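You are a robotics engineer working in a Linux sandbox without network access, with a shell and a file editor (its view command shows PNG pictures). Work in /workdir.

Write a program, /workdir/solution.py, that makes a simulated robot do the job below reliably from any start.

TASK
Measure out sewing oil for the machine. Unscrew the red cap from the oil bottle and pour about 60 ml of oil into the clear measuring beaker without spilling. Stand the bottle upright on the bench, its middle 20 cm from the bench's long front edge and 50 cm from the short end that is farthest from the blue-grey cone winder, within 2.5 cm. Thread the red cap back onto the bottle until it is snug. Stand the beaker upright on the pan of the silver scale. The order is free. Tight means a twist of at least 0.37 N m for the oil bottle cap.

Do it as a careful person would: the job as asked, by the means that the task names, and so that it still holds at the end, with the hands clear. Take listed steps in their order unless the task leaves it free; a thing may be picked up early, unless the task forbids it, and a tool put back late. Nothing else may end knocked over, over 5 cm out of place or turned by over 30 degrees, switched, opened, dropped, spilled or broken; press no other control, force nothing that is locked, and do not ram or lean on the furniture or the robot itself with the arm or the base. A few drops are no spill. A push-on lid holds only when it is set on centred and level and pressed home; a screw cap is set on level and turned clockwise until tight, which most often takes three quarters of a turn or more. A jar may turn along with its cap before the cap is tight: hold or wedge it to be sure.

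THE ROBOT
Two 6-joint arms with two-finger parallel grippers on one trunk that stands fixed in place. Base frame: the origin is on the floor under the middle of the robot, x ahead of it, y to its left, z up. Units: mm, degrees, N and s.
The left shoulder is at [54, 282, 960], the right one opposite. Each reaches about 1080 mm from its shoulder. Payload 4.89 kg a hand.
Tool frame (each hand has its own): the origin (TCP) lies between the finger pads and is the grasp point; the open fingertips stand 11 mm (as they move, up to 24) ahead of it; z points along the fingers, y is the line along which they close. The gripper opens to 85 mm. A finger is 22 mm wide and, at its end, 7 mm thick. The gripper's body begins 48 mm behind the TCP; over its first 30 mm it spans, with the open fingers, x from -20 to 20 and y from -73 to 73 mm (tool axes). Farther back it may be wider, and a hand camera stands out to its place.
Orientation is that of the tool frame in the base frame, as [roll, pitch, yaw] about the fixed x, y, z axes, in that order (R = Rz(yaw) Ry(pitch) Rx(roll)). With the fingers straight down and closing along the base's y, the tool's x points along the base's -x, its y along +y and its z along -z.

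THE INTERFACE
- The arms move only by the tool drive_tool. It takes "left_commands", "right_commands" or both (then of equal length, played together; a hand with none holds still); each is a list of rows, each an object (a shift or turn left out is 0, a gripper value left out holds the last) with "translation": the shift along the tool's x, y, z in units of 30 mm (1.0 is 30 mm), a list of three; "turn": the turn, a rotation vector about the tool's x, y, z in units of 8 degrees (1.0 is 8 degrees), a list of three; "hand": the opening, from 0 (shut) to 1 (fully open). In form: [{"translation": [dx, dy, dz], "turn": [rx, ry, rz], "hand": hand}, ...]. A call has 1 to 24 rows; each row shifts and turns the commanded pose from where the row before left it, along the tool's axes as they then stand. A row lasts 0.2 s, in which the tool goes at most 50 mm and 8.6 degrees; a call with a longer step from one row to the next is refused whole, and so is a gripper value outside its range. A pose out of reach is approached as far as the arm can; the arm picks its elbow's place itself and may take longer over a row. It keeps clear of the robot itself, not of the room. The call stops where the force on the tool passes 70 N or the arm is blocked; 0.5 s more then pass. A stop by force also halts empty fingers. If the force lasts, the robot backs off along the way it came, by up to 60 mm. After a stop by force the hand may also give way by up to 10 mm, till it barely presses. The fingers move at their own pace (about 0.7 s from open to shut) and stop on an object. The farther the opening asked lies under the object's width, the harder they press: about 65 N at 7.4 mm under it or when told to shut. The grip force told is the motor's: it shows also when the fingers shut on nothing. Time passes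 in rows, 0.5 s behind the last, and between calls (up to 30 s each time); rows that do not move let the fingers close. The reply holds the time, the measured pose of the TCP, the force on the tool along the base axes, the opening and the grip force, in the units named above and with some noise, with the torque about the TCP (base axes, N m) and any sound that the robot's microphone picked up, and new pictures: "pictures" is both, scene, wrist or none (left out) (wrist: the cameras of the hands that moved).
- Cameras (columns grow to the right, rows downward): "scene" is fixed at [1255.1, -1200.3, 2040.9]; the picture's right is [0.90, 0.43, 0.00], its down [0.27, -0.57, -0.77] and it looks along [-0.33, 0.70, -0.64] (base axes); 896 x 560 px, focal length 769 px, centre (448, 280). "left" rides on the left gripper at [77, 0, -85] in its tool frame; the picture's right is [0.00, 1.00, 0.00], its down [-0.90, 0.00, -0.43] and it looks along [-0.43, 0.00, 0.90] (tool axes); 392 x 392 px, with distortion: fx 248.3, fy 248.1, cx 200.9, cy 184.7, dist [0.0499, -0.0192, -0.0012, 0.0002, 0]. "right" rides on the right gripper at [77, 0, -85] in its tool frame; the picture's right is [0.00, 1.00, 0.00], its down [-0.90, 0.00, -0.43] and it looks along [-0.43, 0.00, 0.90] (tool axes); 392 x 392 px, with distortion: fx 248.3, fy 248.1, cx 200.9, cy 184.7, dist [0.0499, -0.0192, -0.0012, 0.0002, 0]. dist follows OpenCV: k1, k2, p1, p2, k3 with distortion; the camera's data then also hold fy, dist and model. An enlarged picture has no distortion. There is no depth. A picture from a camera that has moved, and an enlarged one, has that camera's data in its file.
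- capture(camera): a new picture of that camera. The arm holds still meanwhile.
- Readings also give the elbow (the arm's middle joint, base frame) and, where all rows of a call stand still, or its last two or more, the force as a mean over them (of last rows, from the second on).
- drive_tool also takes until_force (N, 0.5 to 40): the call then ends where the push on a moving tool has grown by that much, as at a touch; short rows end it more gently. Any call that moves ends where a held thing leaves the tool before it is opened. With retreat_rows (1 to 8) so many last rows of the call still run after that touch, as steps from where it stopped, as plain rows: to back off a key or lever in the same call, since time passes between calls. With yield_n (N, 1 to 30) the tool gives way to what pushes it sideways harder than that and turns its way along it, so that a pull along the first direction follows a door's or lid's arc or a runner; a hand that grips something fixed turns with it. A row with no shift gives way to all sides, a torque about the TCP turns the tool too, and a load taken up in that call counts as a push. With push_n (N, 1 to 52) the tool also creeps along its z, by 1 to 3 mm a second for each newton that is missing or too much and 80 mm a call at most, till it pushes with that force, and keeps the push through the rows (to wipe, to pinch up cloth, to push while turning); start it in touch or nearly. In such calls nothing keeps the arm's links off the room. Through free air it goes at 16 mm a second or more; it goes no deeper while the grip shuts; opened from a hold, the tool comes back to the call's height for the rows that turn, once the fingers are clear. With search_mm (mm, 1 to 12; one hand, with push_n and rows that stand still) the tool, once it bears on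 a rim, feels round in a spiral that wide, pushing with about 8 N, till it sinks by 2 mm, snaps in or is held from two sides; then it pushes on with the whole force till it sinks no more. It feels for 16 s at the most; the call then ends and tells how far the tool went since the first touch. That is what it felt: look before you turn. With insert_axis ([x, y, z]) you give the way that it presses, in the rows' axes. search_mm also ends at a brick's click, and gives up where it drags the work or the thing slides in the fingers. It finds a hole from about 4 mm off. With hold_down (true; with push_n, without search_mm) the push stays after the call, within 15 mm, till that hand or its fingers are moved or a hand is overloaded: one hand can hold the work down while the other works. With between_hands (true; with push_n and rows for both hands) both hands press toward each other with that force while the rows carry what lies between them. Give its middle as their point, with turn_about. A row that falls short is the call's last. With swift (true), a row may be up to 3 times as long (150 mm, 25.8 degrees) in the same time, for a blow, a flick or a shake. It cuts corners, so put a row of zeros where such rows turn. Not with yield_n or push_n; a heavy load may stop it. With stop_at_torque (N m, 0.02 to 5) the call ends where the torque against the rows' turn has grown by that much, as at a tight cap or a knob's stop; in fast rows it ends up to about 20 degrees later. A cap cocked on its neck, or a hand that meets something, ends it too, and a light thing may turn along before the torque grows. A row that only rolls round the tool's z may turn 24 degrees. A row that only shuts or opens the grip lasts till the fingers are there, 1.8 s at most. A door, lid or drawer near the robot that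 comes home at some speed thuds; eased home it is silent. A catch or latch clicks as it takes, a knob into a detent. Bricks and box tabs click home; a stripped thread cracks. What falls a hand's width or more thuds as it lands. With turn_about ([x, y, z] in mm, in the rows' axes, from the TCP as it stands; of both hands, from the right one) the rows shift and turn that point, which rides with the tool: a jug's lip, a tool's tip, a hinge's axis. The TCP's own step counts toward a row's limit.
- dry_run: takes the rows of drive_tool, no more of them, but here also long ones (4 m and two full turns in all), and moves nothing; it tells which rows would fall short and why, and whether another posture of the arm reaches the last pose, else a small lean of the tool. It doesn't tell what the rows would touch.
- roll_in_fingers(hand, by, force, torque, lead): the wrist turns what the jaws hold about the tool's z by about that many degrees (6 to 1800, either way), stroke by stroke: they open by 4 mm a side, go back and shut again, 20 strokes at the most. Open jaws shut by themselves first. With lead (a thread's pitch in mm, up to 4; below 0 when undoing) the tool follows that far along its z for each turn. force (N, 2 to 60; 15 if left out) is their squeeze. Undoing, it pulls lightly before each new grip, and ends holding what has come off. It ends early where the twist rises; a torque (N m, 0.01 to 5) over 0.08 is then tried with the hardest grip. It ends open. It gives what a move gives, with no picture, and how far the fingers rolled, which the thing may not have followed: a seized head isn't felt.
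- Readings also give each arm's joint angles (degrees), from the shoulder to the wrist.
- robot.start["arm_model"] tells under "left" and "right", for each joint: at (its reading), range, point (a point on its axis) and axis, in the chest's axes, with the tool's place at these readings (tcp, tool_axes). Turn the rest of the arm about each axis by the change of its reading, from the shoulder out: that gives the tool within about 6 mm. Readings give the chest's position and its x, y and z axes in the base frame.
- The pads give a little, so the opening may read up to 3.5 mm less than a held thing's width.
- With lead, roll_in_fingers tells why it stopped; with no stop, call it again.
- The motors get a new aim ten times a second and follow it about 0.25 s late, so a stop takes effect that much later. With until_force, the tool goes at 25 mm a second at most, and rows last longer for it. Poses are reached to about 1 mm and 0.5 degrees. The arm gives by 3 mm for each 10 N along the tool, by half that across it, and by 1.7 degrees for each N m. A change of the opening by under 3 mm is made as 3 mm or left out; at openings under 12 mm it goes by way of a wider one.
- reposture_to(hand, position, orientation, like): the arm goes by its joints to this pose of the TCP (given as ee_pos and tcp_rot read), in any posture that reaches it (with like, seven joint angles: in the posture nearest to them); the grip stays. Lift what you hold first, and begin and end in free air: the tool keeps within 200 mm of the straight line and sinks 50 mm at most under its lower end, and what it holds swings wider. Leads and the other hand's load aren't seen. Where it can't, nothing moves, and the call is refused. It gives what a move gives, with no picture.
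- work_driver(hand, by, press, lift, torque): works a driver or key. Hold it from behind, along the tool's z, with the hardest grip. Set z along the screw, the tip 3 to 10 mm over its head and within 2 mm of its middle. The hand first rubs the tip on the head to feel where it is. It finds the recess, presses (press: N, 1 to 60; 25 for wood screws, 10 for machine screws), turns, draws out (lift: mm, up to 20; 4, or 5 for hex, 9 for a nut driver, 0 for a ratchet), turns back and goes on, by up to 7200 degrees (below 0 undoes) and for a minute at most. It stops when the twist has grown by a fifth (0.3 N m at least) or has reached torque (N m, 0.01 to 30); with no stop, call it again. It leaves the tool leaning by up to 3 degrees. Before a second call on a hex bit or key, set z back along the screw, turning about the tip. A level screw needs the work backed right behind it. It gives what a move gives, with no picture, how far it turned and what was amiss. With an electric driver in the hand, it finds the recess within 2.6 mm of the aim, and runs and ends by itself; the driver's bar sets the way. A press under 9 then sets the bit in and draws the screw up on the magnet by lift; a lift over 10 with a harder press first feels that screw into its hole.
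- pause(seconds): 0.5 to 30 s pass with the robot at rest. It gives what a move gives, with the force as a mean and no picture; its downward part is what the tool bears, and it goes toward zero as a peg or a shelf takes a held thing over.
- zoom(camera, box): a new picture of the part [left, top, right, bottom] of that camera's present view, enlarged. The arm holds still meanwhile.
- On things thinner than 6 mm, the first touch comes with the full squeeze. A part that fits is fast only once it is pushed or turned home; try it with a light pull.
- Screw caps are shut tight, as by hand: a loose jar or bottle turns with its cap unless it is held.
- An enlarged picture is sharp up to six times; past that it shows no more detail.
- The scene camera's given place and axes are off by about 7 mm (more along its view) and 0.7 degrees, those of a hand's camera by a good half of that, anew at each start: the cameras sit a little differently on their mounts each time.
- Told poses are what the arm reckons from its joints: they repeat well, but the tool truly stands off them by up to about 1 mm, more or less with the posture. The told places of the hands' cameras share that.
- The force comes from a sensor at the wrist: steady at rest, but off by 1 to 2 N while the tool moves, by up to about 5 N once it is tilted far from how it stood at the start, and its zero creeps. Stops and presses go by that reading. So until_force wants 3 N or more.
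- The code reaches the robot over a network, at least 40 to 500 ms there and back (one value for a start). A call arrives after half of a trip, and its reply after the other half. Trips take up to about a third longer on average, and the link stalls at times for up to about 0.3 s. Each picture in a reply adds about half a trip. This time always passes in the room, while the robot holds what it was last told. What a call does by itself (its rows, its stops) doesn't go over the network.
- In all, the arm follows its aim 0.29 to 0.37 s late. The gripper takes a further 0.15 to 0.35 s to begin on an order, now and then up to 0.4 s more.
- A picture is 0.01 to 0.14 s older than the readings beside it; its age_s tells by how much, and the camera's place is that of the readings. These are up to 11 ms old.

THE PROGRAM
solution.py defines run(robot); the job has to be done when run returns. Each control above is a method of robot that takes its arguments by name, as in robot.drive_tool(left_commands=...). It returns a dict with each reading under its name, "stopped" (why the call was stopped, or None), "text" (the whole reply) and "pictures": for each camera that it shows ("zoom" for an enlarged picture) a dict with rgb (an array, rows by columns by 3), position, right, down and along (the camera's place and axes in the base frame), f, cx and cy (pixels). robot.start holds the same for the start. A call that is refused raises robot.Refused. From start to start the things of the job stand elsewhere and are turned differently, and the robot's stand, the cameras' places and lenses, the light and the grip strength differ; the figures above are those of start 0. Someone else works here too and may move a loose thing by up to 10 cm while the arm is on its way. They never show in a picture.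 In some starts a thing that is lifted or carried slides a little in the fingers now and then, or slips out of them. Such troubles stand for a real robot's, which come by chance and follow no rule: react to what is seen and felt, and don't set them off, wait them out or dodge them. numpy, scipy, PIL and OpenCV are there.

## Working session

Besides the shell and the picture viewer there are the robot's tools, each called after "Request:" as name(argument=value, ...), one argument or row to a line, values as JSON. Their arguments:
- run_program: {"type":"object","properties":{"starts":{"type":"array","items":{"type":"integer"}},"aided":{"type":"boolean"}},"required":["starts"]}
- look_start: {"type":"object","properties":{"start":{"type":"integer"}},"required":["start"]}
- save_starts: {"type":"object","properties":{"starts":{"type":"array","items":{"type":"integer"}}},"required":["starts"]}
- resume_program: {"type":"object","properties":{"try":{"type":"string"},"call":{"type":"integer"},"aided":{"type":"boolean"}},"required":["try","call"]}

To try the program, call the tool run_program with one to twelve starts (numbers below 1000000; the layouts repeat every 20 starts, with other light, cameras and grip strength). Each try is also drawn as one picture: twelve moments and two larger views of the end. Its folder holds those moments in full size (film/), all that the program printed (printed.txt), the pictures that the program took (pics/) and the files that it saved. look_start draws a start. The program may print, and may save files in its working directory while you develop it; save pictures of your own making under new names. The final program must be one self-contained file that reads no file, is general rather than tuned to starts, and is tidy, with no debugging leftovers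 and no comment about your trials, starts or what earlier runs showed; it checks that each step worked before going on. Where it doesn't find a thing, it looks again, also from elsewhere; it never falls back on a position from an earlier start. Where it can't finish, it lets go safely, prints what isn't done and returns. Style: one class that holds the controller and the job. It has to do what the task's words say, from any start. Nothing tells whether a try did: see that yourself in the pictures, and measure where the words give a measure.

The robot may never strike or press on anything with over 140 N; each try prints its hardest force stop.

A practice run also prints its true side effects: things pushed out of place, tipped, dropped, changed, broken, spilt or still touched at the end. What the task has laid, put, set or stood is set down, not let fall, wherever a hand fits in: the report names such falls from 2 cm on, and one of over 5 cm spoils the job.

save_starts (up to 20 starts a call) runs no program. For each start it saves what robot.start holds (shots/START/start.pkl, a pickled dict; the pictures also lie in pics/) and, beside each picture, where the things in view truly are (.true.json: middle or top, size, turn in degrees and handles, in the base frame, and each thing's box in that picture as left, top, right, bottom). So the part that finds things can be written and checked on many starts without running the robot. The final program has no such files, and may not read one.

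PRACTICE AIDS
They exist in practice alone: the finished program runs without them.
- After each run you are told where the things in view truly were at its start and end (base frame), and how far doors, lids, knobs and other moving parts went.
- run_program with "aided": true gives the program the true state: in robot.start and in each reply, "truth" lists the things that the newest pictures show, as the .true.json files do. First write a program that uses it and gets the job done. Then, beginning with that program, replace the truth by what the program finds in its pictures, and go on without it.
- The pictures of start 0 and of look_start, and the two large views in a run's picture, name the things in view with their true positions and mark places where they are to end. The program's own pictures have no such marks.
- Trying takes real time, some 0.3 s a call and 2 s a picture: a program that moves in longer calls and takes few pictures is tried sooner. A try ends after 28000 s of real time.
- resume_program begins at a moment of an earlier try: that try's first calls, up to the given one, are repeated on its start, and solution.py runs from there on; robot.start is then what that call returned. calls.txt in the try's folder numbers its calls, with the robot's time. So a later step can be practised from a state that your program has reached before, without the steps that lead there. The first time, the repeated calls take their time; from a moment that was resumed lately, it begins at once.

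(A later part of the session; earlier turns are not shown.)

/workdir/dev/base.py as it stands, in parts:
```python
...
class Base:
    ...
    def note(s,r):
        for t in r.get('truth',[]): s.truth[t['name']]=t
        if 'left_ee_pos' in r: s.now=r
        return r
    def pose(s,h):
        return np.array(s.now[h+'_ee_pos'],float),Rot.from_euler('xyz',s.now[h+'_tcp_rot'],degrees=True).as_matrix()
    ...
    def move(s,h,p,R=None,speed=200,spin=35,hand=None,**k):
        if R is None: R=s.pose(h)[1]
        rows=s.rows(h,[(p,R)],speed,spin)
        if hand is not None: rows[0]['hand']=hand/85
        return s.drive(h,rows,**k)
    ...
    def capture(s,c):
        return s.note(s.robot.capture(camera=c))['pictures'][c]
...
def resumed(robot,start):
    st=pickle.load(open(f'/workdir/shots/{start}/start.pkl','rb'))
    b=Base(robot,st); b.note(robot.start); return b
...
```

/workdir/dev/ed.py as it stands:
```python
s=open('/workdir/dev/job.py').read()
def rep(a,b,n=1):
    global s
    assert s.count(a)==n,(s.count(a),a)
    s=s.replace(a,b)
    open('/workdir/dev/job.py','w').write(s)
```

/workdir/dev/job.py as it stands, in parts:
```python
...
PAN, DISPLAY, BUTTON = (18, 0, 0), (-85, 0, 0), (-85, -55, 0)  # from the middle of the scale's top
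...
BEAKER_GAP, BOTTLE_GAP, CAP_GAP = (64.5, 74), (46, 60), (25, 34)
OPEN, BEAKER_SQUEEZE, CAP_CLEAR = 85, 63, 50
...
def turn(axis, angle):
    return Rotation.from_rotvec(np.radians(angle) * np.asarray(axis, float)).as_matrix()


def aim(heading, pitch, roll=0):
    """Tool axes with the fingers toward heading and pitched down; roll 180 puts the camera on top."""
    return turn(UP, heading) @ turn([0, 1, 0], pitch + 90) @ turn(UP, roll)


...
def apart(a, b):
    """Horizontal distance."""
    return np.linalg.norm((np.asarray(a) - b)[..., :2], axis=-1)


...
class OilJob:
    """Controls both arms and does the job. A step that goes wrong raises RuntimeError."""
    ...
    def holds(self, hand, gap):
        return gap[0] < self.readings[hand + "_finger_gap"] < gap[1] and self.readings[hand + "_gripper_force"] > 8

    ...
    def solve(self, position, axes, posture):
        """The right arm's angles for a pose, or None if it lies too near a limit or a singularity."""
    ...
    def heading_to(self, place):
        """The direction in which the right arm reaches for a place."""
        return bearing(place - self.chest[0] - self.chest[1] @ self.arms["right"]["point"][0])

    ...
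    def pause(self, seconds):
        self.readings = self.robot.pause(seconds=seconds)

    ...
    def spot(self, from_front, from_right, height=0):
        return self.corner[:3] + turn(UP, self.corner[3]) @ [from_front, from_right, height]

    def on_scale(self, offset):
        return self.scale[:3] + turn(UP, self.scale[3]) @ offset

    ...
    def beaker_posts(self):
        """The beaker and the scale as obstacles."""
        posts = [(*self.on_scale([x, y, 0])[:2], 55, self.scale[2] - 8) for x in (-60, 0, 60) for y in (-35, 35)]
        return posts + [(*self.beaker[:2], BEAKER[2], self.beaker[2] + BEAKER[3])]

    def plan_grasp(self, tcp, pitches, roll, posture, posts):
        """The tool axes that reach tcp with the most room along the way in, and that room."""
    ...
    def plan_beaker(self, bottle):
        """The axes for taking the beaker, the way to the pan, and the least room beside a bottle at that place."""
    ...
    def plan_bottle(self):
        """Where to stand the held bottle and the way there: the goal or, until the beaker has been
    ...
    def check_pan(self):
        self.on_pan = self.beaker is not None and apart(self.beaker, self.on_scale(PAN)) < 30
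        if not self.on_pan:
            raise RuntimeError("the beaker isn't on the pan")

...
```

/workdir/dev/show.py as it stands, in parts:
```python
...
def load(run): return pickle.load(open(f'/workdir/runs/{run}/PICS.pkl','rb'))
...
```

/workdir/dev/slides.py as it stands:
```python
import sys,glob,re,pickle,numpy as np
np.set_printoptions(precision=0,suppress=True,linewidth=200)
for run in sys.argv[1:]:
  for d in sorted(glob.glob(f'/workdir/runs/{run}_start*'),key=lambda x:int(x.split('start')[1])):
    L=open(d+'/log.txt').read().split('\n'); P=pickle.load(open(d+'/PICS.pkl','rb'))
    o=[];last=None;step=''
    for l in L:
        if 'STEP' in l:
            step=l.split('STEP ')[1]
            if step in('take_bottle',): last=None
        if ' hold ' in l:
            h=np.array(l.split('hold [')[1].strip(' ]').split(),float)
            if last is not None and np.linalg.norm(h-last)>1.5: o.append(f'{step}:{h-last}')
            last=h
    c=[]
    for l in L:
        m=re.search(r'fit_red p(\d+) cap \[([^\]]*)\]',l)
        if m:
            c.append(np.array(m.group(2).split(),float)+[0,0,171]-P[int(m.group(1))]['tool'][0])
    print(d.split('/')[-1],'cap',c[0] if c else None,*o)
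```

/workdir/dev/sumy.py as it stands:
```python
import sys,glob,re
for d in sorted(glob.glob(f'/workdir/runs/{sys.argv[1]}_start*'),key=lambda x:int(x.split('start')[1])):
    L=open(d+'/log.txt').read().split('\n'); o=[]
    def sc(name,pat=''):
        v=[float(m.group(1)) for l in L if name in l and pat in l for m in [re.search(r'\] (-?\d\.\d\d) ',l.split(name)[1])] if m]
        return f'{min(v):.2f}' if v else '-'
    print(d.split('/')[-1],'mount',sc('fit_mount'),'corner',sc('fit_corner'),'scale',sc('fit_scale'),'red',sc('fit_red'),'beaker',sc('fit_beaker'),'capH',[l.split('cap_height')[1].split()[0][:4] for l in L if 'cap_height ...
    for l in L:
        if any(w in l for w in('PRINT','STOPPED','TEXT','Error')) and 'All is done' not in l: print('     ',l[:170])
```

```bash
cd /workdir; python dev/sumy.py 023 | cut -c1-200; grep -B8 -A10 "PRINT place_beaker" runs/023_start9/log.txt | cut -c1-150; python dev/slides.py 022 023
```

```text
023_start1 mount 0.69 corner 0.98 scale 0.86 red 0.52 beaker 0.73 capH [] steps sr fn pa ce pa ce pa ce pa ce tk ce tk ce tk ce tk ce ce 
      [ 24  22.0] PRINT place_beaker: there is no room to take the bottle
      [ 24  22.0] PRINT place_beaker: there is no room to take the bottle
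      [ 24  22.0] PRINT place_beaker: there is no room to take the bottle
      [ 24  22.0] PRINT place_beaker: there is no room to take the bottle
      [ 24  22.0] PRINT take_bottle: there is no room to take the bottle
      [ 24  22.0] PRINT take_bottle: there is no room to take the bottle
      [ 24  22.0] PRINT take_bottle: there is no room to take the bottle
      [ 24  22.0] PRINT take_bottle: there is no room to take the bottle
      [ 24  22.0] PRINT Poured 0 g of oil. Not done: stand the beaker on the scale; pour 60 ml of oil; stand the bottle in its place.
023_start4 mount 0.69 corner 0.97 scale 0.85 red 0.07 beaker 0.49 capH ['5.19'] steps sr fn pa tk ce tk sa us pu sa rc rl is ce 
      [ 49  64.9] PRINT take_bottle: the bottle isn't where it was
023_start6 mount 0.62 corner 0.97 scale 0.81 red 0.01 beaker 0.53 capH ['5.20'] steps sr fn pa tk ce tk sa us pu sa rc rl is ce 
      [ 48  58.0] PRINT take_bottle: the bottle isn't where it was
      [153 189.0] STOPPED drive_tool stopped in row 3 (left hand): it sank and bears again, or is held from two sides; the commanded pose is now the measured one
023_start9 mount 0.68 corner 0.97 scale 0.83 red 0.00 beaker 0.57 capH ['5.40'] steps sr fn pa ce fn pa tk ce tk sa us pu sa rc rl is ce 
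      [ 36  37.5] PRINT place_beaker: the beaker isn't in the right hand
      [ 67  76.8] PRINT take_bottle: the bottle isn't where it was
      [175 199.8] STOPPED drive_tool stopped in row 3 (left hand): it sank and bears again, or is held from two sides; the commanded pose is now the measured one
023_start11 mount 0.65 corner 0.97 scale 0.83 red 0.51 beaker 0.63 capH ['5.20'] steps sr fn pa tk ce tk sa us pu sa rc rl is ce 
      [ 46  73.2] PRINT take_bottle: the bottle isn't where it was
023_start32 mount 0.65 corner 0.98 scale 0.84 red 0.02 beaker 0.55 capH ['5.30'] steps sr fn pa tk sa us pu sa rc rl is ce 
023_start33 mount 0.80 corner 0.98 scale 0.85 red 0.46 beaker 0.56 capH ['5.19'] steps sr fn pa tk sa us pu sa rc rl is ce 
      [151 164.7] STOPPED drive_tool stopped in row 3 (left hand): it sank and bears again, or is held from two sides; the commanded pose is now the measured one
023_start34 mount 0.73 corner 0.97 scale 0.81 red 0.48 beaker 0.13 capH ['5.19'] steps sr fn pa ce fn pa tk sa us pu sa tk rc rl is ce 
      [ 33  48.0] PRINT place_beaker: the beaker isn't where it was
023_start35 mount 0.58 corner 0.95 scale 0.82 red 0.51 beaker 0.59 capH ['5.30'] steps sr fn pa tk sa us pu sa tk rc rl is ce 
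      [160 181.0] STOPPED drive_tool stopped in row 3 (left hand): it sank and bears again, or is held from two sides; the commanded pose is now the measured one
023_start36 mount 0.69 corner 0.96 scale 0.87 red 0.25 beaker 0.19 capH ['5.30'] steps sr fn pa ce pa tk sa us pu sa rc rl is ce 
      [ 33  46.3] PRINT place_beaker: the beaker isn't where it was
023_start37 mount 0.68 corner 0.97 scale 0.84 red 0.49 beaker 0.14 capH ['5.19'] steps sr fn pa ce fn pa tk sa us pu sa tk rc rl is ce 
      [ 33  31.6] PRINT place_beaker: the beaker isn't where it was
023_start38 mount 0.71 corner 0.96 scale 0.81 red 0.52 beaker 0.59 capH ['5.20'] steps sr fn pa tk sa us pu sa rc rl is ce 
[ 22  21.4]     fit_red p10 cap+collar [852.4 108.6 800. ] 0.63 err[bottle] [-0.6 -0.4  0. ] (0.0s)
[ 24  21.4]     fit_beaker p12 [636.9 -47.6 800. ] 0.74 err[beaker] [-2.1  1.4 -0.5] (0.0s)
[ 24  21.4] STEP place_beaker
[ 28  29.7]     fit_beaker p13 [640.9 -50.8 800. ] 0.74 err[beaker] [ 1.9 -1.8 -0.5] (0.0s)
[ 30  31.2]     fit_beaker p14 [640.2 -49.9 800. ] 0.75 err[beaker] [ 1.2 -0.9 -0.5] (0.0s)
[ 32  32.8]     fit_beaker p15 [640.2 -50.7 800. ] 0.72 err[beaker] [ 1.2 -1.7 -0.5] (0.0s)
[ 34  34.5]     fit_beaker p16 [639.3 -50.  800. ] 0.57 err[beaker] [ 0.3 -1.  -0.5] (0.0s)
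[ 35  36.2]    grip right 63 69.3 32.5
[ 36  37.5] PRINT place_beaker: the beaker isn't in the right hand
[ 36  37.5] STEP clear_hands
[ 37  39.1]    grip right 85 85.1 0.1
[ 39  42.4] STEP find_things
[ 43  46.2]     fit_beaker p18 [643.5 -52.9 800. ] 0.75 err[beaker] [ 0.5  0.1 -0.5] (0.0s)
[ 43  46.2] STEP place_beaker
[ 47  51.7]     fit_beaker p19 [644.2 -54.8 800. ] 0.76 err[beaker] [ 1.2 -1.8 -0.5] (0.0s)
[ 49  53.2]     fit_beaker p20 [643.3 -54.1 800. ] 0.76 err[beaker] [ 0.3 -1.1 -0.5] (0.0s)
[ 51  54.7]     fit_beaker p21 [643.6 -54.3 800. ] 0.72 err[beaker] [ 0.6 -1.3 -0.5] (0.0s)
[ 53  56.4]     fit_beaker p22 [645.9 -53.4 800. ] 0.65 err[beaker] [ 2.9 -0.4 -0.5] (0.0s)
[ 54  58.1]    grip right 63 68.6 31.2
022_start3 cap [-0.  0.  1.] pour:[-0.  1.  2.]
022_start5 cap [ 0. -0.  0.] stand_bottle:[-6.  0. -8.]
022_start8 cap [ 0. -0.  1.] pour:[-0.  0.  2.]
022_start16 cap [ 0.  0. -0.] stand_bottle:[ 0.  1. -2.]
022_start48 cap [ 1. -0.  5.] stand_bottle:[-0.  1.  1.]
022_start68 cap [ 0. -0.  5.]
023_start1 cap None
023_start4 cap [ 0. -0.  6.]
023_start6 cap [0. 0. 1.]
023_start9 cap [1. 1. 2.] stand_bottle:[-1. -0. -1.] pour:[-0. -0.  2.]
023_start11 cap [ 0. -0. -1.] pour:[-0.  0.  2.]
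023_start32 cap [-0. -0.  4.]
023_start33 cap [ 1. -1.  1.] pour:[-0.  0.  2.]
023_start34 cap [ 0. -0.  4.] stand_bottle:[-10.   0.  -8.]
023_start35 cap [ 0. -0.  1.] pour:[-1. -0.  4.] stand_bottle:[-6.  1. -6.]
023_start36 cap [ 1. -1. -0.]
023_start37 cap [ 0. -0.  3.] stand_bottle:[-3.  1. -4.]
023_start38 cap [0. 0. 1.] pour:[-0.  0.  2.]
```

```bash
cd /workdir; grep -h "grip right 63" runs/01[5-9]_*/log.txt runs/02*/log.txt | awk '{print $(NF-1)}' | sort -n | uniq -c | tr '\n' ';'; echo; grep "grip right 63" runs/0*_start9/log.txt runs/0*_start29/log.txt | cut -c1-100; grep -h "grip right 63" runs/01[5-9]_*/log.txt runs/02*/log.txt | awk '{print $(NF)}' | sort -n | tr '\n' ' '; grep -B3 -A12 "STEP find_things" runs/023_start32/log.txt | cut -c1-140
```

```text
      4 67.5;      9 67.6;      3 67.9;      8 68.0;      2 68.1;      1 68.3;      2 68.4;      5 68.5;      3 68.6;      1 68.7;      8 68.8;      2 68.9;      1 69.1;      1 69.2;      2 69.3;      4 69.5;      2 69.7;
runs/015_start9/log.txt:[ 44  46.3]    grip right 63 68.6 30.5
runs/023_start9/log.txt:[ 35  36.2]    grip right 63 69.3 32.5
runs/023_start9/log.txt:[ 54  58.1]    grip right 63 68.6 31.2
runs/019_start29/log.txt:[ 35  34.6]    grip right 63 69.3 37.0
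runs/019_start29/log.txt:[ 55  59.2]    grip right 63 67.9 30.9
20.5 21.0 21.1 21.3 21.4 23.2 23.5 23.8 24.0 26.3 27.0 29.0 29.7 30.0 30.1 30.3 30.5 30.9 31.0 31.2 31.2 31.9 31.9 32.0 32.4 32.5 33.4 33.5 34.4 34.6 35.3 35.6 36.2 37.0 38.1 38.3 38.7 38.7 38.9 39.8 39.9 40.0 40.2 40.5 41.0 41.3 41.4 41.4 41.8 41.8 42.0 42.0 44.0 46.3 47.4 47.9 48.1 60.4 [ 16  16.5]     largest_blue_grey p6 [903.9 792.1 880. ] (0.0s)
[ 19  21.9]     fit_scale p7 [ 907.5 -240.5  818.     0.6] 0.84 (0.4s)
[ 20  21.9]     fit_scale p8 [ 907.2 -240.6  818.     0.5] 0.95 (0.0s)
[ 20  21.9] STEP find_things
[ 21  21.9]     fit_red p9 cap+collar [846.2  28.  800. ] 0.10 err[bottle] [5.2 6.  0. ] (0.4s)
[ 22  21.9]     fit_red p10 cap+collar [780.7  66.2 800. ] 0.02 err[bottle] [-60.3  44.2   0. ] (0.4s)
[ 25  28.5]     fit_red p11 cap+collar [839.2  21.1 800. ] 0.58 err[bottle] [-1.8 -0.9  0. ] (0.4s)
[ 26  28.5]     fit_red p12 cap+collar [839.   21.1 800. ] 0.66 err[bottle] [-2.  -0.9  0. ] (0.0s)
[ 30  32.5]     fit_beaker p14 [ 602.9 -211.8  800. ] 0.75 err[beaker] [-1.1 -1.8 -0.5] (0.0s)
[ 30  32.5] STEP place_beaker
[ 34  38.1]     fit_beaker p15 [ 602.7 -210.8  800. ] 0.69 err[beaker] [-1.3 -0.8 -0.5] (0.0s)
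[ 36  40.0]     fit_beaker p16 [ 602.5 -210.4  800. ] 0.73 err[beaker] [-1.5 -0.4 -0.5] (0.0s)
[ 38  41.7]     fit_beaker p17 [ 603.6 -209.4  800. ] 0.75 err[beaker] [-0.4  0.6 -0.5] (0.0s)
[ 40  43.5]     fit_beaker p18 [ 604.6 -210.1  800. ] 0.55 err[beaker] [ 0.6 -0.1 -0.5] (0.0s)
[ 41  46.0]    grip right 63 67.6 23.2
[ 44  52.2]    guarded right True [ 925.1 -241.3  879.1] [-0.9, -0.7, -0.4]
```

```bash
cd /workdir; rm dev/inject.txt; cat > solution.py <<'EOF'
import sys; sys.path.insert(0,'/workdir/dev')
from base import *
import cv2
def run(robot):
    b=resumed(robot,9)
    def sh(t): print(t,b.now['right_ee_pos'],b.now['right_tcp_rot'],b.now['right_force'],b.now['right_finger_gap'],b.now['right_gripper_force'],b.now['stopped'])
    sh('start'); ims=[b.capture('right')['rgb']]
    p,R=b.pose('right')
    b.move('right',p+[0,0,30],speed=70); sh('lift'); ims.append(b.capture('right')['rgb'])
    b.move('right',p+[100,-50,30],speed=150); sh('carry'); ims.append(b.capture('right')['rgb'])
    cv2.imwrite('/workdir/dev/v.png',np.hstack(ims)[...,::-1])
EOF
```

```text
(no output)
```

Request:
resume_program(
  try="023_start9",
  call=35,
)

```text
start 9: the program ran to its end; ended at 40 s after 5 calls; force stops 0; side effects: oil beaker is still touched; picture: runs/024_start9/film.png
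truly, at the start (base frame, mm): sewing oil bottle middle [853.0, 109.0, 879.0], turned 27.0 degrees; measuring beaker middle [639.0, -49.0, 843.0], turned -5.0 degrees; work bench top top [770.0, 450.0, 800.0], turned -90.0 degrees; bench scale pan top [978.0, -190.0, 818.0], turned -90.0 degrees
truly, at the end (base frame, mm): sewing oil bottle middle [853.0, 109.0, 879.0], turned 27.0 degrees; measuring beaker middle [741.0, -100.0, 873.0], turned -5.0 degrees; work bench top top [770.0, 450.0, 800.0], turned -90.0 degrees; bench scale pan top [978.0, -190.0, 818.0], turned -90.0 degrees; bench scale tare button middle [874.0, -245.0, 819.0], slid to -0.0 (shut 0.0, open 2.0); oil bottle cap middle [853.0, 109.0, 953.0], turned 26.0 degrees; bench scale middle [960.0, -190.0, 809.0], turned -90.0 degrees; thread cone middle [1100.0, 30.0, 884.0], turned 30.0 degrees; sponge middle [1060.0, 140.0, 816.0]; gauge plunger middle [960.0, 500.0, 983.0], slid to 49.8 (shut 0.0, open 50.0)
truly, parts that move: bench scale tare button slides from 0 (shut) to 2 (open) mm: -0 at the start, -0 to -0 on the way, -0 at the end; gauge plunger slides from 0 (shut) to 50 (open) mm: 49.8 at the start, 49.8 to 49.8 on the way, 49.8 at the end
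start [639.8, -50.9, 862.3] [179.7, 29.8, -147.3] [2.6, -0.7, -0.2] 69.3 32.1 None
lift [639.5, -50.8, 892.2] [179.7, 29.8, -147.3] [2.9, -0.4, -2.2] 68.6 0.9 None
carry [740.9, -101.1, 892.9] [179.7, 29.8, -147.2] [3.0, -0.7, -0.9] 68.6 31.7 None
```

```bash
cd /workdir; cat > solution.py <<'EOF'
import sys; sys.path.insert(0,'/workdir/dev')
from base import *
import cv2
def run(robot):
    b=resumed(robot,9)
    def sh(t): print(t,b.now['time_s'],b.now['right_ee_pos'],b.now['right_force'],b.now['right_finger_gap'],b.now['right_gripper_force'],b.now['stopped'])
    sh('start'); print(robot.start['text'][:900]); ims=[b.capture('right')['rgb']]
    for i in range(3):
        b.note(robot.pause(seconds=0.5)); sh('pause')
    ims.append(b.capture('right')['rgb'])
    cv2.imwrite('/workdir/dev/v.png',np.hstack(ims)[...,::-1])
EOF
```

```text
(no output)
```

Request:
resume_program(
  try="019_start29",
  call=37,
)

```text
start 29: the program ran to its end; ended at 42 s after 5 calls; force stops 0; side effects: none; picture: runs/025_start29/film.png
truly, at the start (base frame, mm): sewing oil bottle middle [853.0, 109.0, 879.0], turned 26.0 degrees; measuring beaker middle [639.0, -49.0, 843.0], turned -5.0 degrees; work bench top top [770.0, 450.0, 800.0], turned -90.0 degrees; bench scale pan top [978.0, -190.0, 818.0], turned -90.0 degrees; oil bottle cap middle [853.0, 109.0, 953.0], turned 26.0 degrees
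truly, at the end (base frame, mm): sewing oil bottle middle [853.0, 109.0, 879.0], turned 26.0 degrees; measuring beaker middle [772.0, -122.0, 843.0], turned -33.0 degrees; work bench top top [770.0, 450.0, 800.0], turned -90.0 degrees; bench scale pan top [978.0, -190.0, 818.0], turned -90.0 degrees; bench scale tare button middle [874.0, -245.0, 819.0], slid to -0.0 (shut 0.0, open 2.0); bench scale middle [960.0, -190.0, 809.0], turned -90.0 degrees; oil bottle cap middle [853.0, 109.0, 953.0], turned 26.0 degrees; thread cone middle [1100.0, 30.0, 884.0], turned 30.0 degrees; sponge middle [1060.0, 140.0, 816.0]; gauge plunger middle [960.0, 500.0, 983.0], slid to 49.8 (shut 0.0, open 50.0); thread cone middle [1230.0, 40.0, 884.0], turned 10.0 degrees
truly, parts that move: bench scale tare button slides from 0 (shut) to 2 (open) mm: -0 at the start, -0 to -0 on the way, -0 at the end; gauge plunger slides from 0 (shut) to 50 (open) mm: 49.8 at the start, 49.8 to 49.8 on the way, 49.8 at the end
start 38.2 [834.2, -126.7, 893.0] [-0.2, 0.1, 1.3] 63.2 0.0 stopped in row 9 (right hand): the held thing left the tool; the commanded pose is now the measured one
time_s: 38.2
left_ee_pos: [602.0, 462.8, 1177.8]
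left_tcp_rot: [-179.6, 0.0, 180.0]
left_force: [-0.8, -0.5, 0.3]
left_torque: [0.07, -0.1, 0.01]
left_finger_gap: 85.3
left_gripper_force: 0.0
left_joint angles: [-18.9, 5.0, 0.0, 79.6, 84.5, 89.7, -18.9]
left_elbow: [96.9, 424.7, 1383.2]
right_ee_pos: [834.2, -126.7, 893.0]
right_tcp_rot: [179.8, 30.0, -157.8]
right_force: [-0.2, 0.1, 1.3]
right_torque: [-0.03, 0.11, -0.01]
right_finger_gap: 63.2
right_gripper_force: 0.0
right_joint angles: [9.5, 42.0, 0.0, 82.6, 154.0, 83.5, -11.0]
right_elbow: [339.0, -366.0, 1275.9]
right joints allow a turn about the tool's z of: [180.0, -160.0]
chest position: [-0.2, 0.4, 959.9]
chest axes: [[1.0, 0.0, 0.0002], [0.0, 1.0, -0.0001], [-0.0002, 0.0001, 1.0]]
stopped in row 9 (right hand): the held thing left the tool; the commanded pose is now the measured one
pause 39.4 [834.4, -127.0, 892.7] [-0.3, 0.2, 1.1] 63.2 0.1 None
pause 40.5 [834.5, -127.0, 892.7] [-0.1, 0.1, 0.8] 63.2 0.0 None
pause 41.5 [834.5, -127.0, 892.7] [-0.3, 0.2, 1.1] 63.2 0.0 None
```

```bash
cd /workdir/dev; cat > e3.py <<'EOF'
from ed import rep
rep('''        return gap[0] < self.readings[hand + "_finger_gap"] < gap[1] and self.readings[hand + "_gripper_force"] > 8
''','''        """Empty fingers would have closed farther."""
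        return gap[0] < self.readings[hand + "_finger_gap"] < gap[1]
''')
rep('''            if self.holds("right", (10, OPEN)):
''','''            if self.holds("right", (10, OPEN) if at_bottle else BEAKER_GAP):
''')
EOF
python e3.py; cat > o7.py <<'EOF'
import pickle,numpy as np,sys,time
import job as J
from multiprocessing import Pool
class R:
    Refused=Exception
    def __init__(s,n): s.start=pickle.load(open(f'/workdir/shots/{n}/start.pkl','rb'))
def one(a):
    n,top,bot,d,ang=a
    j=J.OilJob(R(n)); j.corner=np.array([top[0]-230,top[1]-750,800,0.]); j.scale=np.array([top[0]+190,top[1]-640,818,0.])
    j.goal=j.spot(200,500); j.bottle=np.r_[bot,800.]; j.beaker=j.bottle+J.turn(J.UP,ang)@[d,0,0]
    try: rb=j.plan_beaker(j.bottle)[2]
    except RuntimeError as e: rb=-99
    if rb>=8: return f'B{rb:3.0f}   '
    tcp=j.bottle+86*J.UP
    try: axes,r=j.plan_grasp(tcp,(0,),180,'level',j.beaker_posts())
    except RuntimeError: return f'X{rb:3.0f}/--'
    if r<-5: return f'X{rb:3.0f}/{r:2.0f}'
    j.pose=lambda h:(tcp+14*J.UP,axes)
    try: j.plan_bottle()
    except RuntimeError: return f'C{rb:3.0f}/{r:2.0f}'
    return f'o{rb:3.0f}/{r:2.0f}'
if __name__=='__main__':
  with Pool(4) as p:
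    for n,top,bot in [(1,(770,500),(775,145)),(5,(770,450),(892,126)),(2,(670,500),(655,162)),(12,(720,400),(841,22))]:
        print(n,bot)
        for d in (70,80,90,105):
            print(d,*p.map(one,[(n,top,bot,d,a) for a in range(0,360,30)]),flush=True)
EOF
nproc; time python o7.py
```

```text
2
1 (775, 145)
70 o-21/34 o-21/34 o-25/34 o-23/26 B 15    B 17    B 17    B 22    B 22    B 22    B 24    o  7/29
80 o -8/42 o-21/42 o-23/42 o -4/34 B 18    B 23    B 28    B 32    B 32    B 32    B 34    B 14   
90 o -9/46 o-21/46 o-23/43 o  4/43 B 28    B 33    B 29    B 29    B 30    B 36    B 39    B 22   
105 o  3/42 o-12/59 o-23/48 B 12    B 40    B 42    B 41    B 34    B 44    B 43    B 42    B 34   
5 (892, 126)
70 C-99/33 C-99/33 C-99/33 o-21/15 X -3/-12 B 24    B 22    B 22    B 22    B 24    B 10    o-21/ 9
80 C-99/41 C-99/41 C-99/41 o-21/22 o  5/-1 B 32    B 32    B 32    B 32    B 32    B 17    o-13/17
90 C-99/42 C-99/49 C-99/39 o-21/31 B 13    B 29    B 29    B 33    B 34    B 37    B 25    o-14/25
105 C-99/47 C-99/63 C-99/44 C-99/44 B 26    B 37    B 41    B 41    B 48    B 39    B 38    o -6/38
2 (655, 162)
70 o -4/32 o-21/32 o-22/31 o -3/31 o  7/ 7 B 16    B 17    B 22    B 22    B 22    B 24    B 19   
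80 o  4/40 o -9/40 o-12/39 o  5/39 B 18    B 23    B 28    B 32    B 32    B 32    B 31    B 26   
90 B 13    o -2/41 o-14/40 B 13    B 28    B 33    B 29    B 29    B 31    B 37    B 40    B 34   
105 B 26    o  1/54 o -3/53 B 12    B 27    B 39    B 41    B 34    B 45    B 40    B 46    B 39   
12 (841, 22)
70 o-21/35 o-23/35 o-23/35 o  0/14 B 17    B 24    B 22    B 22    B 22    B 24    B 24    o -0/35
80 o-21/43 o-23/43 o-23/43 B  8    B 26    B 32    B 32    B 32    B 32    B 32    B 32    o  7/43
90 o -8/45 o-23/52 o -7/44 B 16    B 27    B 33    B 29    B 33    B 31    B 35    B 35    B 16   
105 o -2/42 o-13/65 o -3/41 B 27    B 29    B 31    B 41    B 39    B 44    B 43    B 43    B 29   
real	0m34.076s
user	1m2.746s
sys	0m0.125s
```

```bash
cd /workdir/dev; cat > o8.py <<'EOF'
import pickle,numpy as np,sys,time,glob,json
import job as J
class R:
    Refused=Exception
    def __init__(s,n): s.start=pickle.load(open(f'/workdir/shots/{n}/start.pkl','rb'))
j=J.OilJob(R(5))
print('     ',*[f'{x:4d}' for x in range(440,1081,40)])
for y in range(320,-381,-50):
    row=[]
    for x in range(440,1081,40):
        tcp=np.array([x,y,862.])
        ok=[p for p in (60,50,40,30) if j.solve(tcp,J.aim(j.heading_to(tcp),p),'steep') is not None and j.solve(tcp-260*J.aim(j.heading_to(tcp),p)[:,2],J.aim(j.heading_to(tcp),p),'steep') is not None]
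        row.append(f'{ok[0]:4d}' if ok else '   -')
    print(f'{y:5d}',*row)
for d in sorted(glob.glob('/workdir/runs/0[12]*_start*/PICS.pkl')):
    P=pickle.load(open(d,'rb')); seq=[]
    for p in P:
        for t in p.get('truth',{}).values():
            if t['name']=='measuring beaker':
                c=np.array(t['centre'])
                if not seq or np.linalg.norm(c-seq[-1])>30: seq.append(c)
    if len(seq)>2: print(d.split('/')[-2],[tuple(int(v) for v in c[:2]) for c in seq[:-1]])
EOF
python o8.py
```

```text
       440  480  520  560  600  640  680  720  760  800  840  880  920  960 1000 1040 1080
  320   60   60   60   60   60   60   60   60   60   50   30    -    -    -    -    -    -
  270   60   60   60   60   60   60   60   60   60   60   50   30    -    -    -    -    -
  220   60   60   60   60   60   60   60   60   60   60   60   50   30    -    -    -    -
  170   60   60   60   60   60   60   60   60   60   60   60   60   50   30    -    -    -
  120   60   60   60   60   60   60   60   60   60   60   60   60   60   50    -    -    -
   70   60   60   60   60   60   60   60   60   60   60   60   60   60   60   40    -    -
   20   60   60   60   60   60   60   60   60   60   60   60   60   60   60   50   30    -
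  -30   60   60   60   60   60   60   60   60   60   60   60   60   60   60   60   40    -
  -80   60   60   60   60   60   60   60   60   60   60   60   60   60   60   60   50   30
 -130   60   60   60   60   60   60   60   60   60   60   60   60   60   60   60   60   40
 -180   60   60   60   60   60   60   60   60   60   60   60   60   60   60   60   60   50
 -230   60   60   60   60   60   60   60   60   60   60   60   60   60   60   60   60   50
 -280   60   60   60   60   60   60   60   60   60   60   60   60   60   60   60   60   50
 -330   60   60   60   60   60   60   60   60   60   60   60   60   60   60   60   60   60
 -380    -   60   60   60   60   60   60   60   60   60   60   60   60   60   60   60   60
014_start3 [(706, -13), (659, 36)]
015_start2 [(637, -45), (640, 26)]
015_start9 [(639, -49), (604, -107)]
016_start11 [(827, 53), (794, -20)]
019_start29 [(639, -49), (772, -122)]
021_start16 [(536, -108), (511, -152)]
021_start8 [(663, 65), (810, -72)]
022_start8 [(663, 65), (619, -14)]
023_start34 [(734, 65), (711, -31)]
023_start36 [(536, -108), (558, -171)]
023_start37 [(564, -199), (650, -250)]
```

```bash
cd /workdir/dev; grep -n "on_pan\|check_pan" job.py
```

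```text
366:        self.on_pan = self.inspected = False
750:        if not self.on_pan and self.can(self.place_beaker):
811:        self.check_pan()
817:    def check_pan(self):
818:        self.on_pan = self.beaker is not None and apart(self.beaker, self.on_scale(PAN)) < 30
819:        if not self.on_pan:
839:        self.standing = self.on_pan and apart(self.bottle, self.goal) < 10
917:        self.check_pan()
1057:            self.check_pan()
1104:        to_pour = self.on_pan and self.lacks_oil() and self.can(self.pour)
1113:                          (known and not self.on_pan, self.place_beaker),
1116:                          (self.on_pan and self.oil and not self.inspected, self.inspect))
1138:        tasks = {"stand the beaker on the scale": self.on_pan,
```

```bash
cd /workdir/dev; cat > e4.py <<'EOF'
from ed import rep
import ed
rep('''        self.on_pan = self.inspected = False
''','''        self.inspected = False
''')
rep('''        self.on_pan = self.beaker is not None and apart(self.beaker, self.on_scale(PAN)) < 30
        if not self.on_pan:''','''        if not self.on_pan():''')
rep("if not self.on_pan and self.can","if not self.on_pan() and self.can")
rep("self.standing = self.on_pan and","self.standing = self.on_pan() and")
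rep("to_pour = self.on_pan and","to_pour = self.on_pan() and")
rep("(known and not self.on_pan,","(known and not self.on_pan(),")
rep("(self.on_pan and self.oil","(self.on_pan() and self.oil")
rep('": self.on_pan,','": self.on_pan(),')
rep('''    def at_goal(self):''','''    def on_pan(self):
        return self.beaker is not None and apart(self.beaker, self.on_scale(PAN)) < 30

    def at_goal(self):''')
rep('''        if room < -5:
''','''        if room < -5:
            self.bottle = self.beaker = None
''')
rep('''            self.beaker = None
            self.check_pan()
        self.inspected''','''            self.beaker = None
            raise RuntimeError("the scale doesn't bear the beaker with its oil")
        self.inspected''')
EOF
python e4.py; python -m pyflakes job.py 2>&1 | head; awk 'length>120{print FILENAME": "FNR": "length}' job.py; sed -n 755,850p job.py
```

```text
python3.13: No module named pyflakes
            way, room = self.plan_carry(tcp, axes, end, load, self.beaker_posts()[-1:])
            if room > 6 and (len(spots) == 1 or self.plan_beaker(spot)[2] > 20):
                return spot, way
        raise RuntimeError("there is no room to stand the bottle")

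    # ------------------------------------------------------------ the steps

    def survey(self):
        self.corner = self.find_corner()
        self.calibrate()
        self.corner = self.find_corner()
        goal = self.find_goal()
        self.scale = self.search("scale", self.find_scale)
        self.goal = goal

    def find_things(self):
        if self.bottle is None:
            self.bottle = self.search("bottle", self.find_bottle)
        if self.beaker is None:
            self.beaker = self.search("beaker", self.find_beaker)

    def close_in(self, place, grip, axes, standoffs, see):
        """Steps the open right hand up to a thing, looking again at each stand-off (back, up).
        Returns where the thing is, or None if it is gone, and whether the hand is round it."""
        for back, up in standoffs:
            self.move("right", place + (grip + up) * UP - back * axes[:, 2], axes, speed=90 + back / 2)
            expected, place = place, see(place)
            if place is None or apart(place, expected) > 8 + back / 12:
                self.shift("right", min(back - 200, 0) * axes[:, 2], speed=120)
                return place, False
        if apart(place, expected) > 2.5:
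            self.move("right", place + grip * UP, axes, speed=60)
        return place, True

    def place_beaker(self):
        """Stands the empty beaker on the scale's pan."""
        axes, way, room = self.plan_beaker(self.bottle)
        if room < 8:
            self.take_bottle()
            return
        self.park_left()
        self.go_high("steep", self.beaker + BEAKER_GRIP * UP - 260 * axes[:, 2], axes)
        self.beaker, there = self.close_in(self.beaker, BEAKER_GRIP, axes, [(190, 0), (120, 0), (60, 0), (0, 0)],
                                           lambda place: self.see_beaker("right", place))
        if not there:
            raise RuntimeError("the beaker isn't where it was")
        self.beaker = None
        self.grip("right", BEAKER_SQUEEZE)
        self.check_hold("right", BEAKER_GAP, "beaker")
        self.shift("right", (way[-1][0][2] - self.pose("right")[0][2]) * UP, speed=70)
        self.check_hold("right", BEAKER_GAP, "beaker")
        self.follow("right", way, speed=150, spin=35)
        self.check_hold("right", BEAKER_GAP, "beaker")
        self.touch_down("right", self.scale[2] + BEAKER_GRIP, 3)
        self.back_off()
        self.beaker = self.see_beaker("right", self.on_scale(PAN))
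        self.check_pan()

    def check_hold(self, hand, gap, name):
        if not self.holds(hand, gap):
            raise RuntimeError(f"the {name} isn't in the {hand} hand")

    def check_pan(self):
        if not self.on_pan():
            raise RuntimeError("the beaker isn't on the pan")

    def take_bottle(self):
        """Grips the bottle's body from the side."""
        tcp = self.bottle + BOTTLE_GRIP * UP
        axes, room = self.plan_grasp(tcp, (0,), 180, "level", self.beaker_posts())
        if room < -5:
            self.bottle = self.beaker = None
            raise RuntimeError("there is no room to take the bottle")
        self.park_left()
        self.go_high("level", tcp + 200 * UP - 200 * axes[:, 2], aim(bearing(axes[:, 2]), 10, 180))
        self.bottle, there = self.close_in(self.bottle, BOTTLE_GRIP, axes, [(190, 50), (120, 0), (60, 0), (0, 0)],
                                           self.see_bottle)
        if not there:
            raise RuntimeError("the bottle isn't where it was")
        self.grip("right", 0)
        self.check_hold("right", BOTTLE_GAP, "bottle")
        self.hold = np.array([-BOTTLE_GRIP, 0.0, 0.0])
        self.feel_hold()
        self.first_hold = self.hold
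        self.standing = self.on_pan() and apart(self.bottle, self.goal) < 10

    def stand_bottle(self):
        """Stands the held bottle in its place and keeps hold of it, unless it has slid in the fingers."""
        self.standing = False
        self.feel_hold()
        if self.bottle[2] < self.ground(self.bottle, 60) + 10:
            self.shift("right", (self.ground(self.bottle, 60) + 14 - self.bottle[2]) * UP, speed=60)
        spot, way = self.plan_bottle()
        self.follow("right", way, speed=130, spin=35)
        self.feel_hold()
        self.shift("right", np.r_[(spot - self.bottle)[:2], 0], speed=40)
```

```bash
cd /workdir; cp dev/job.py solution.py; python -c "import solution"; wc -l solution.py
```

```text
1150 solution.py
```

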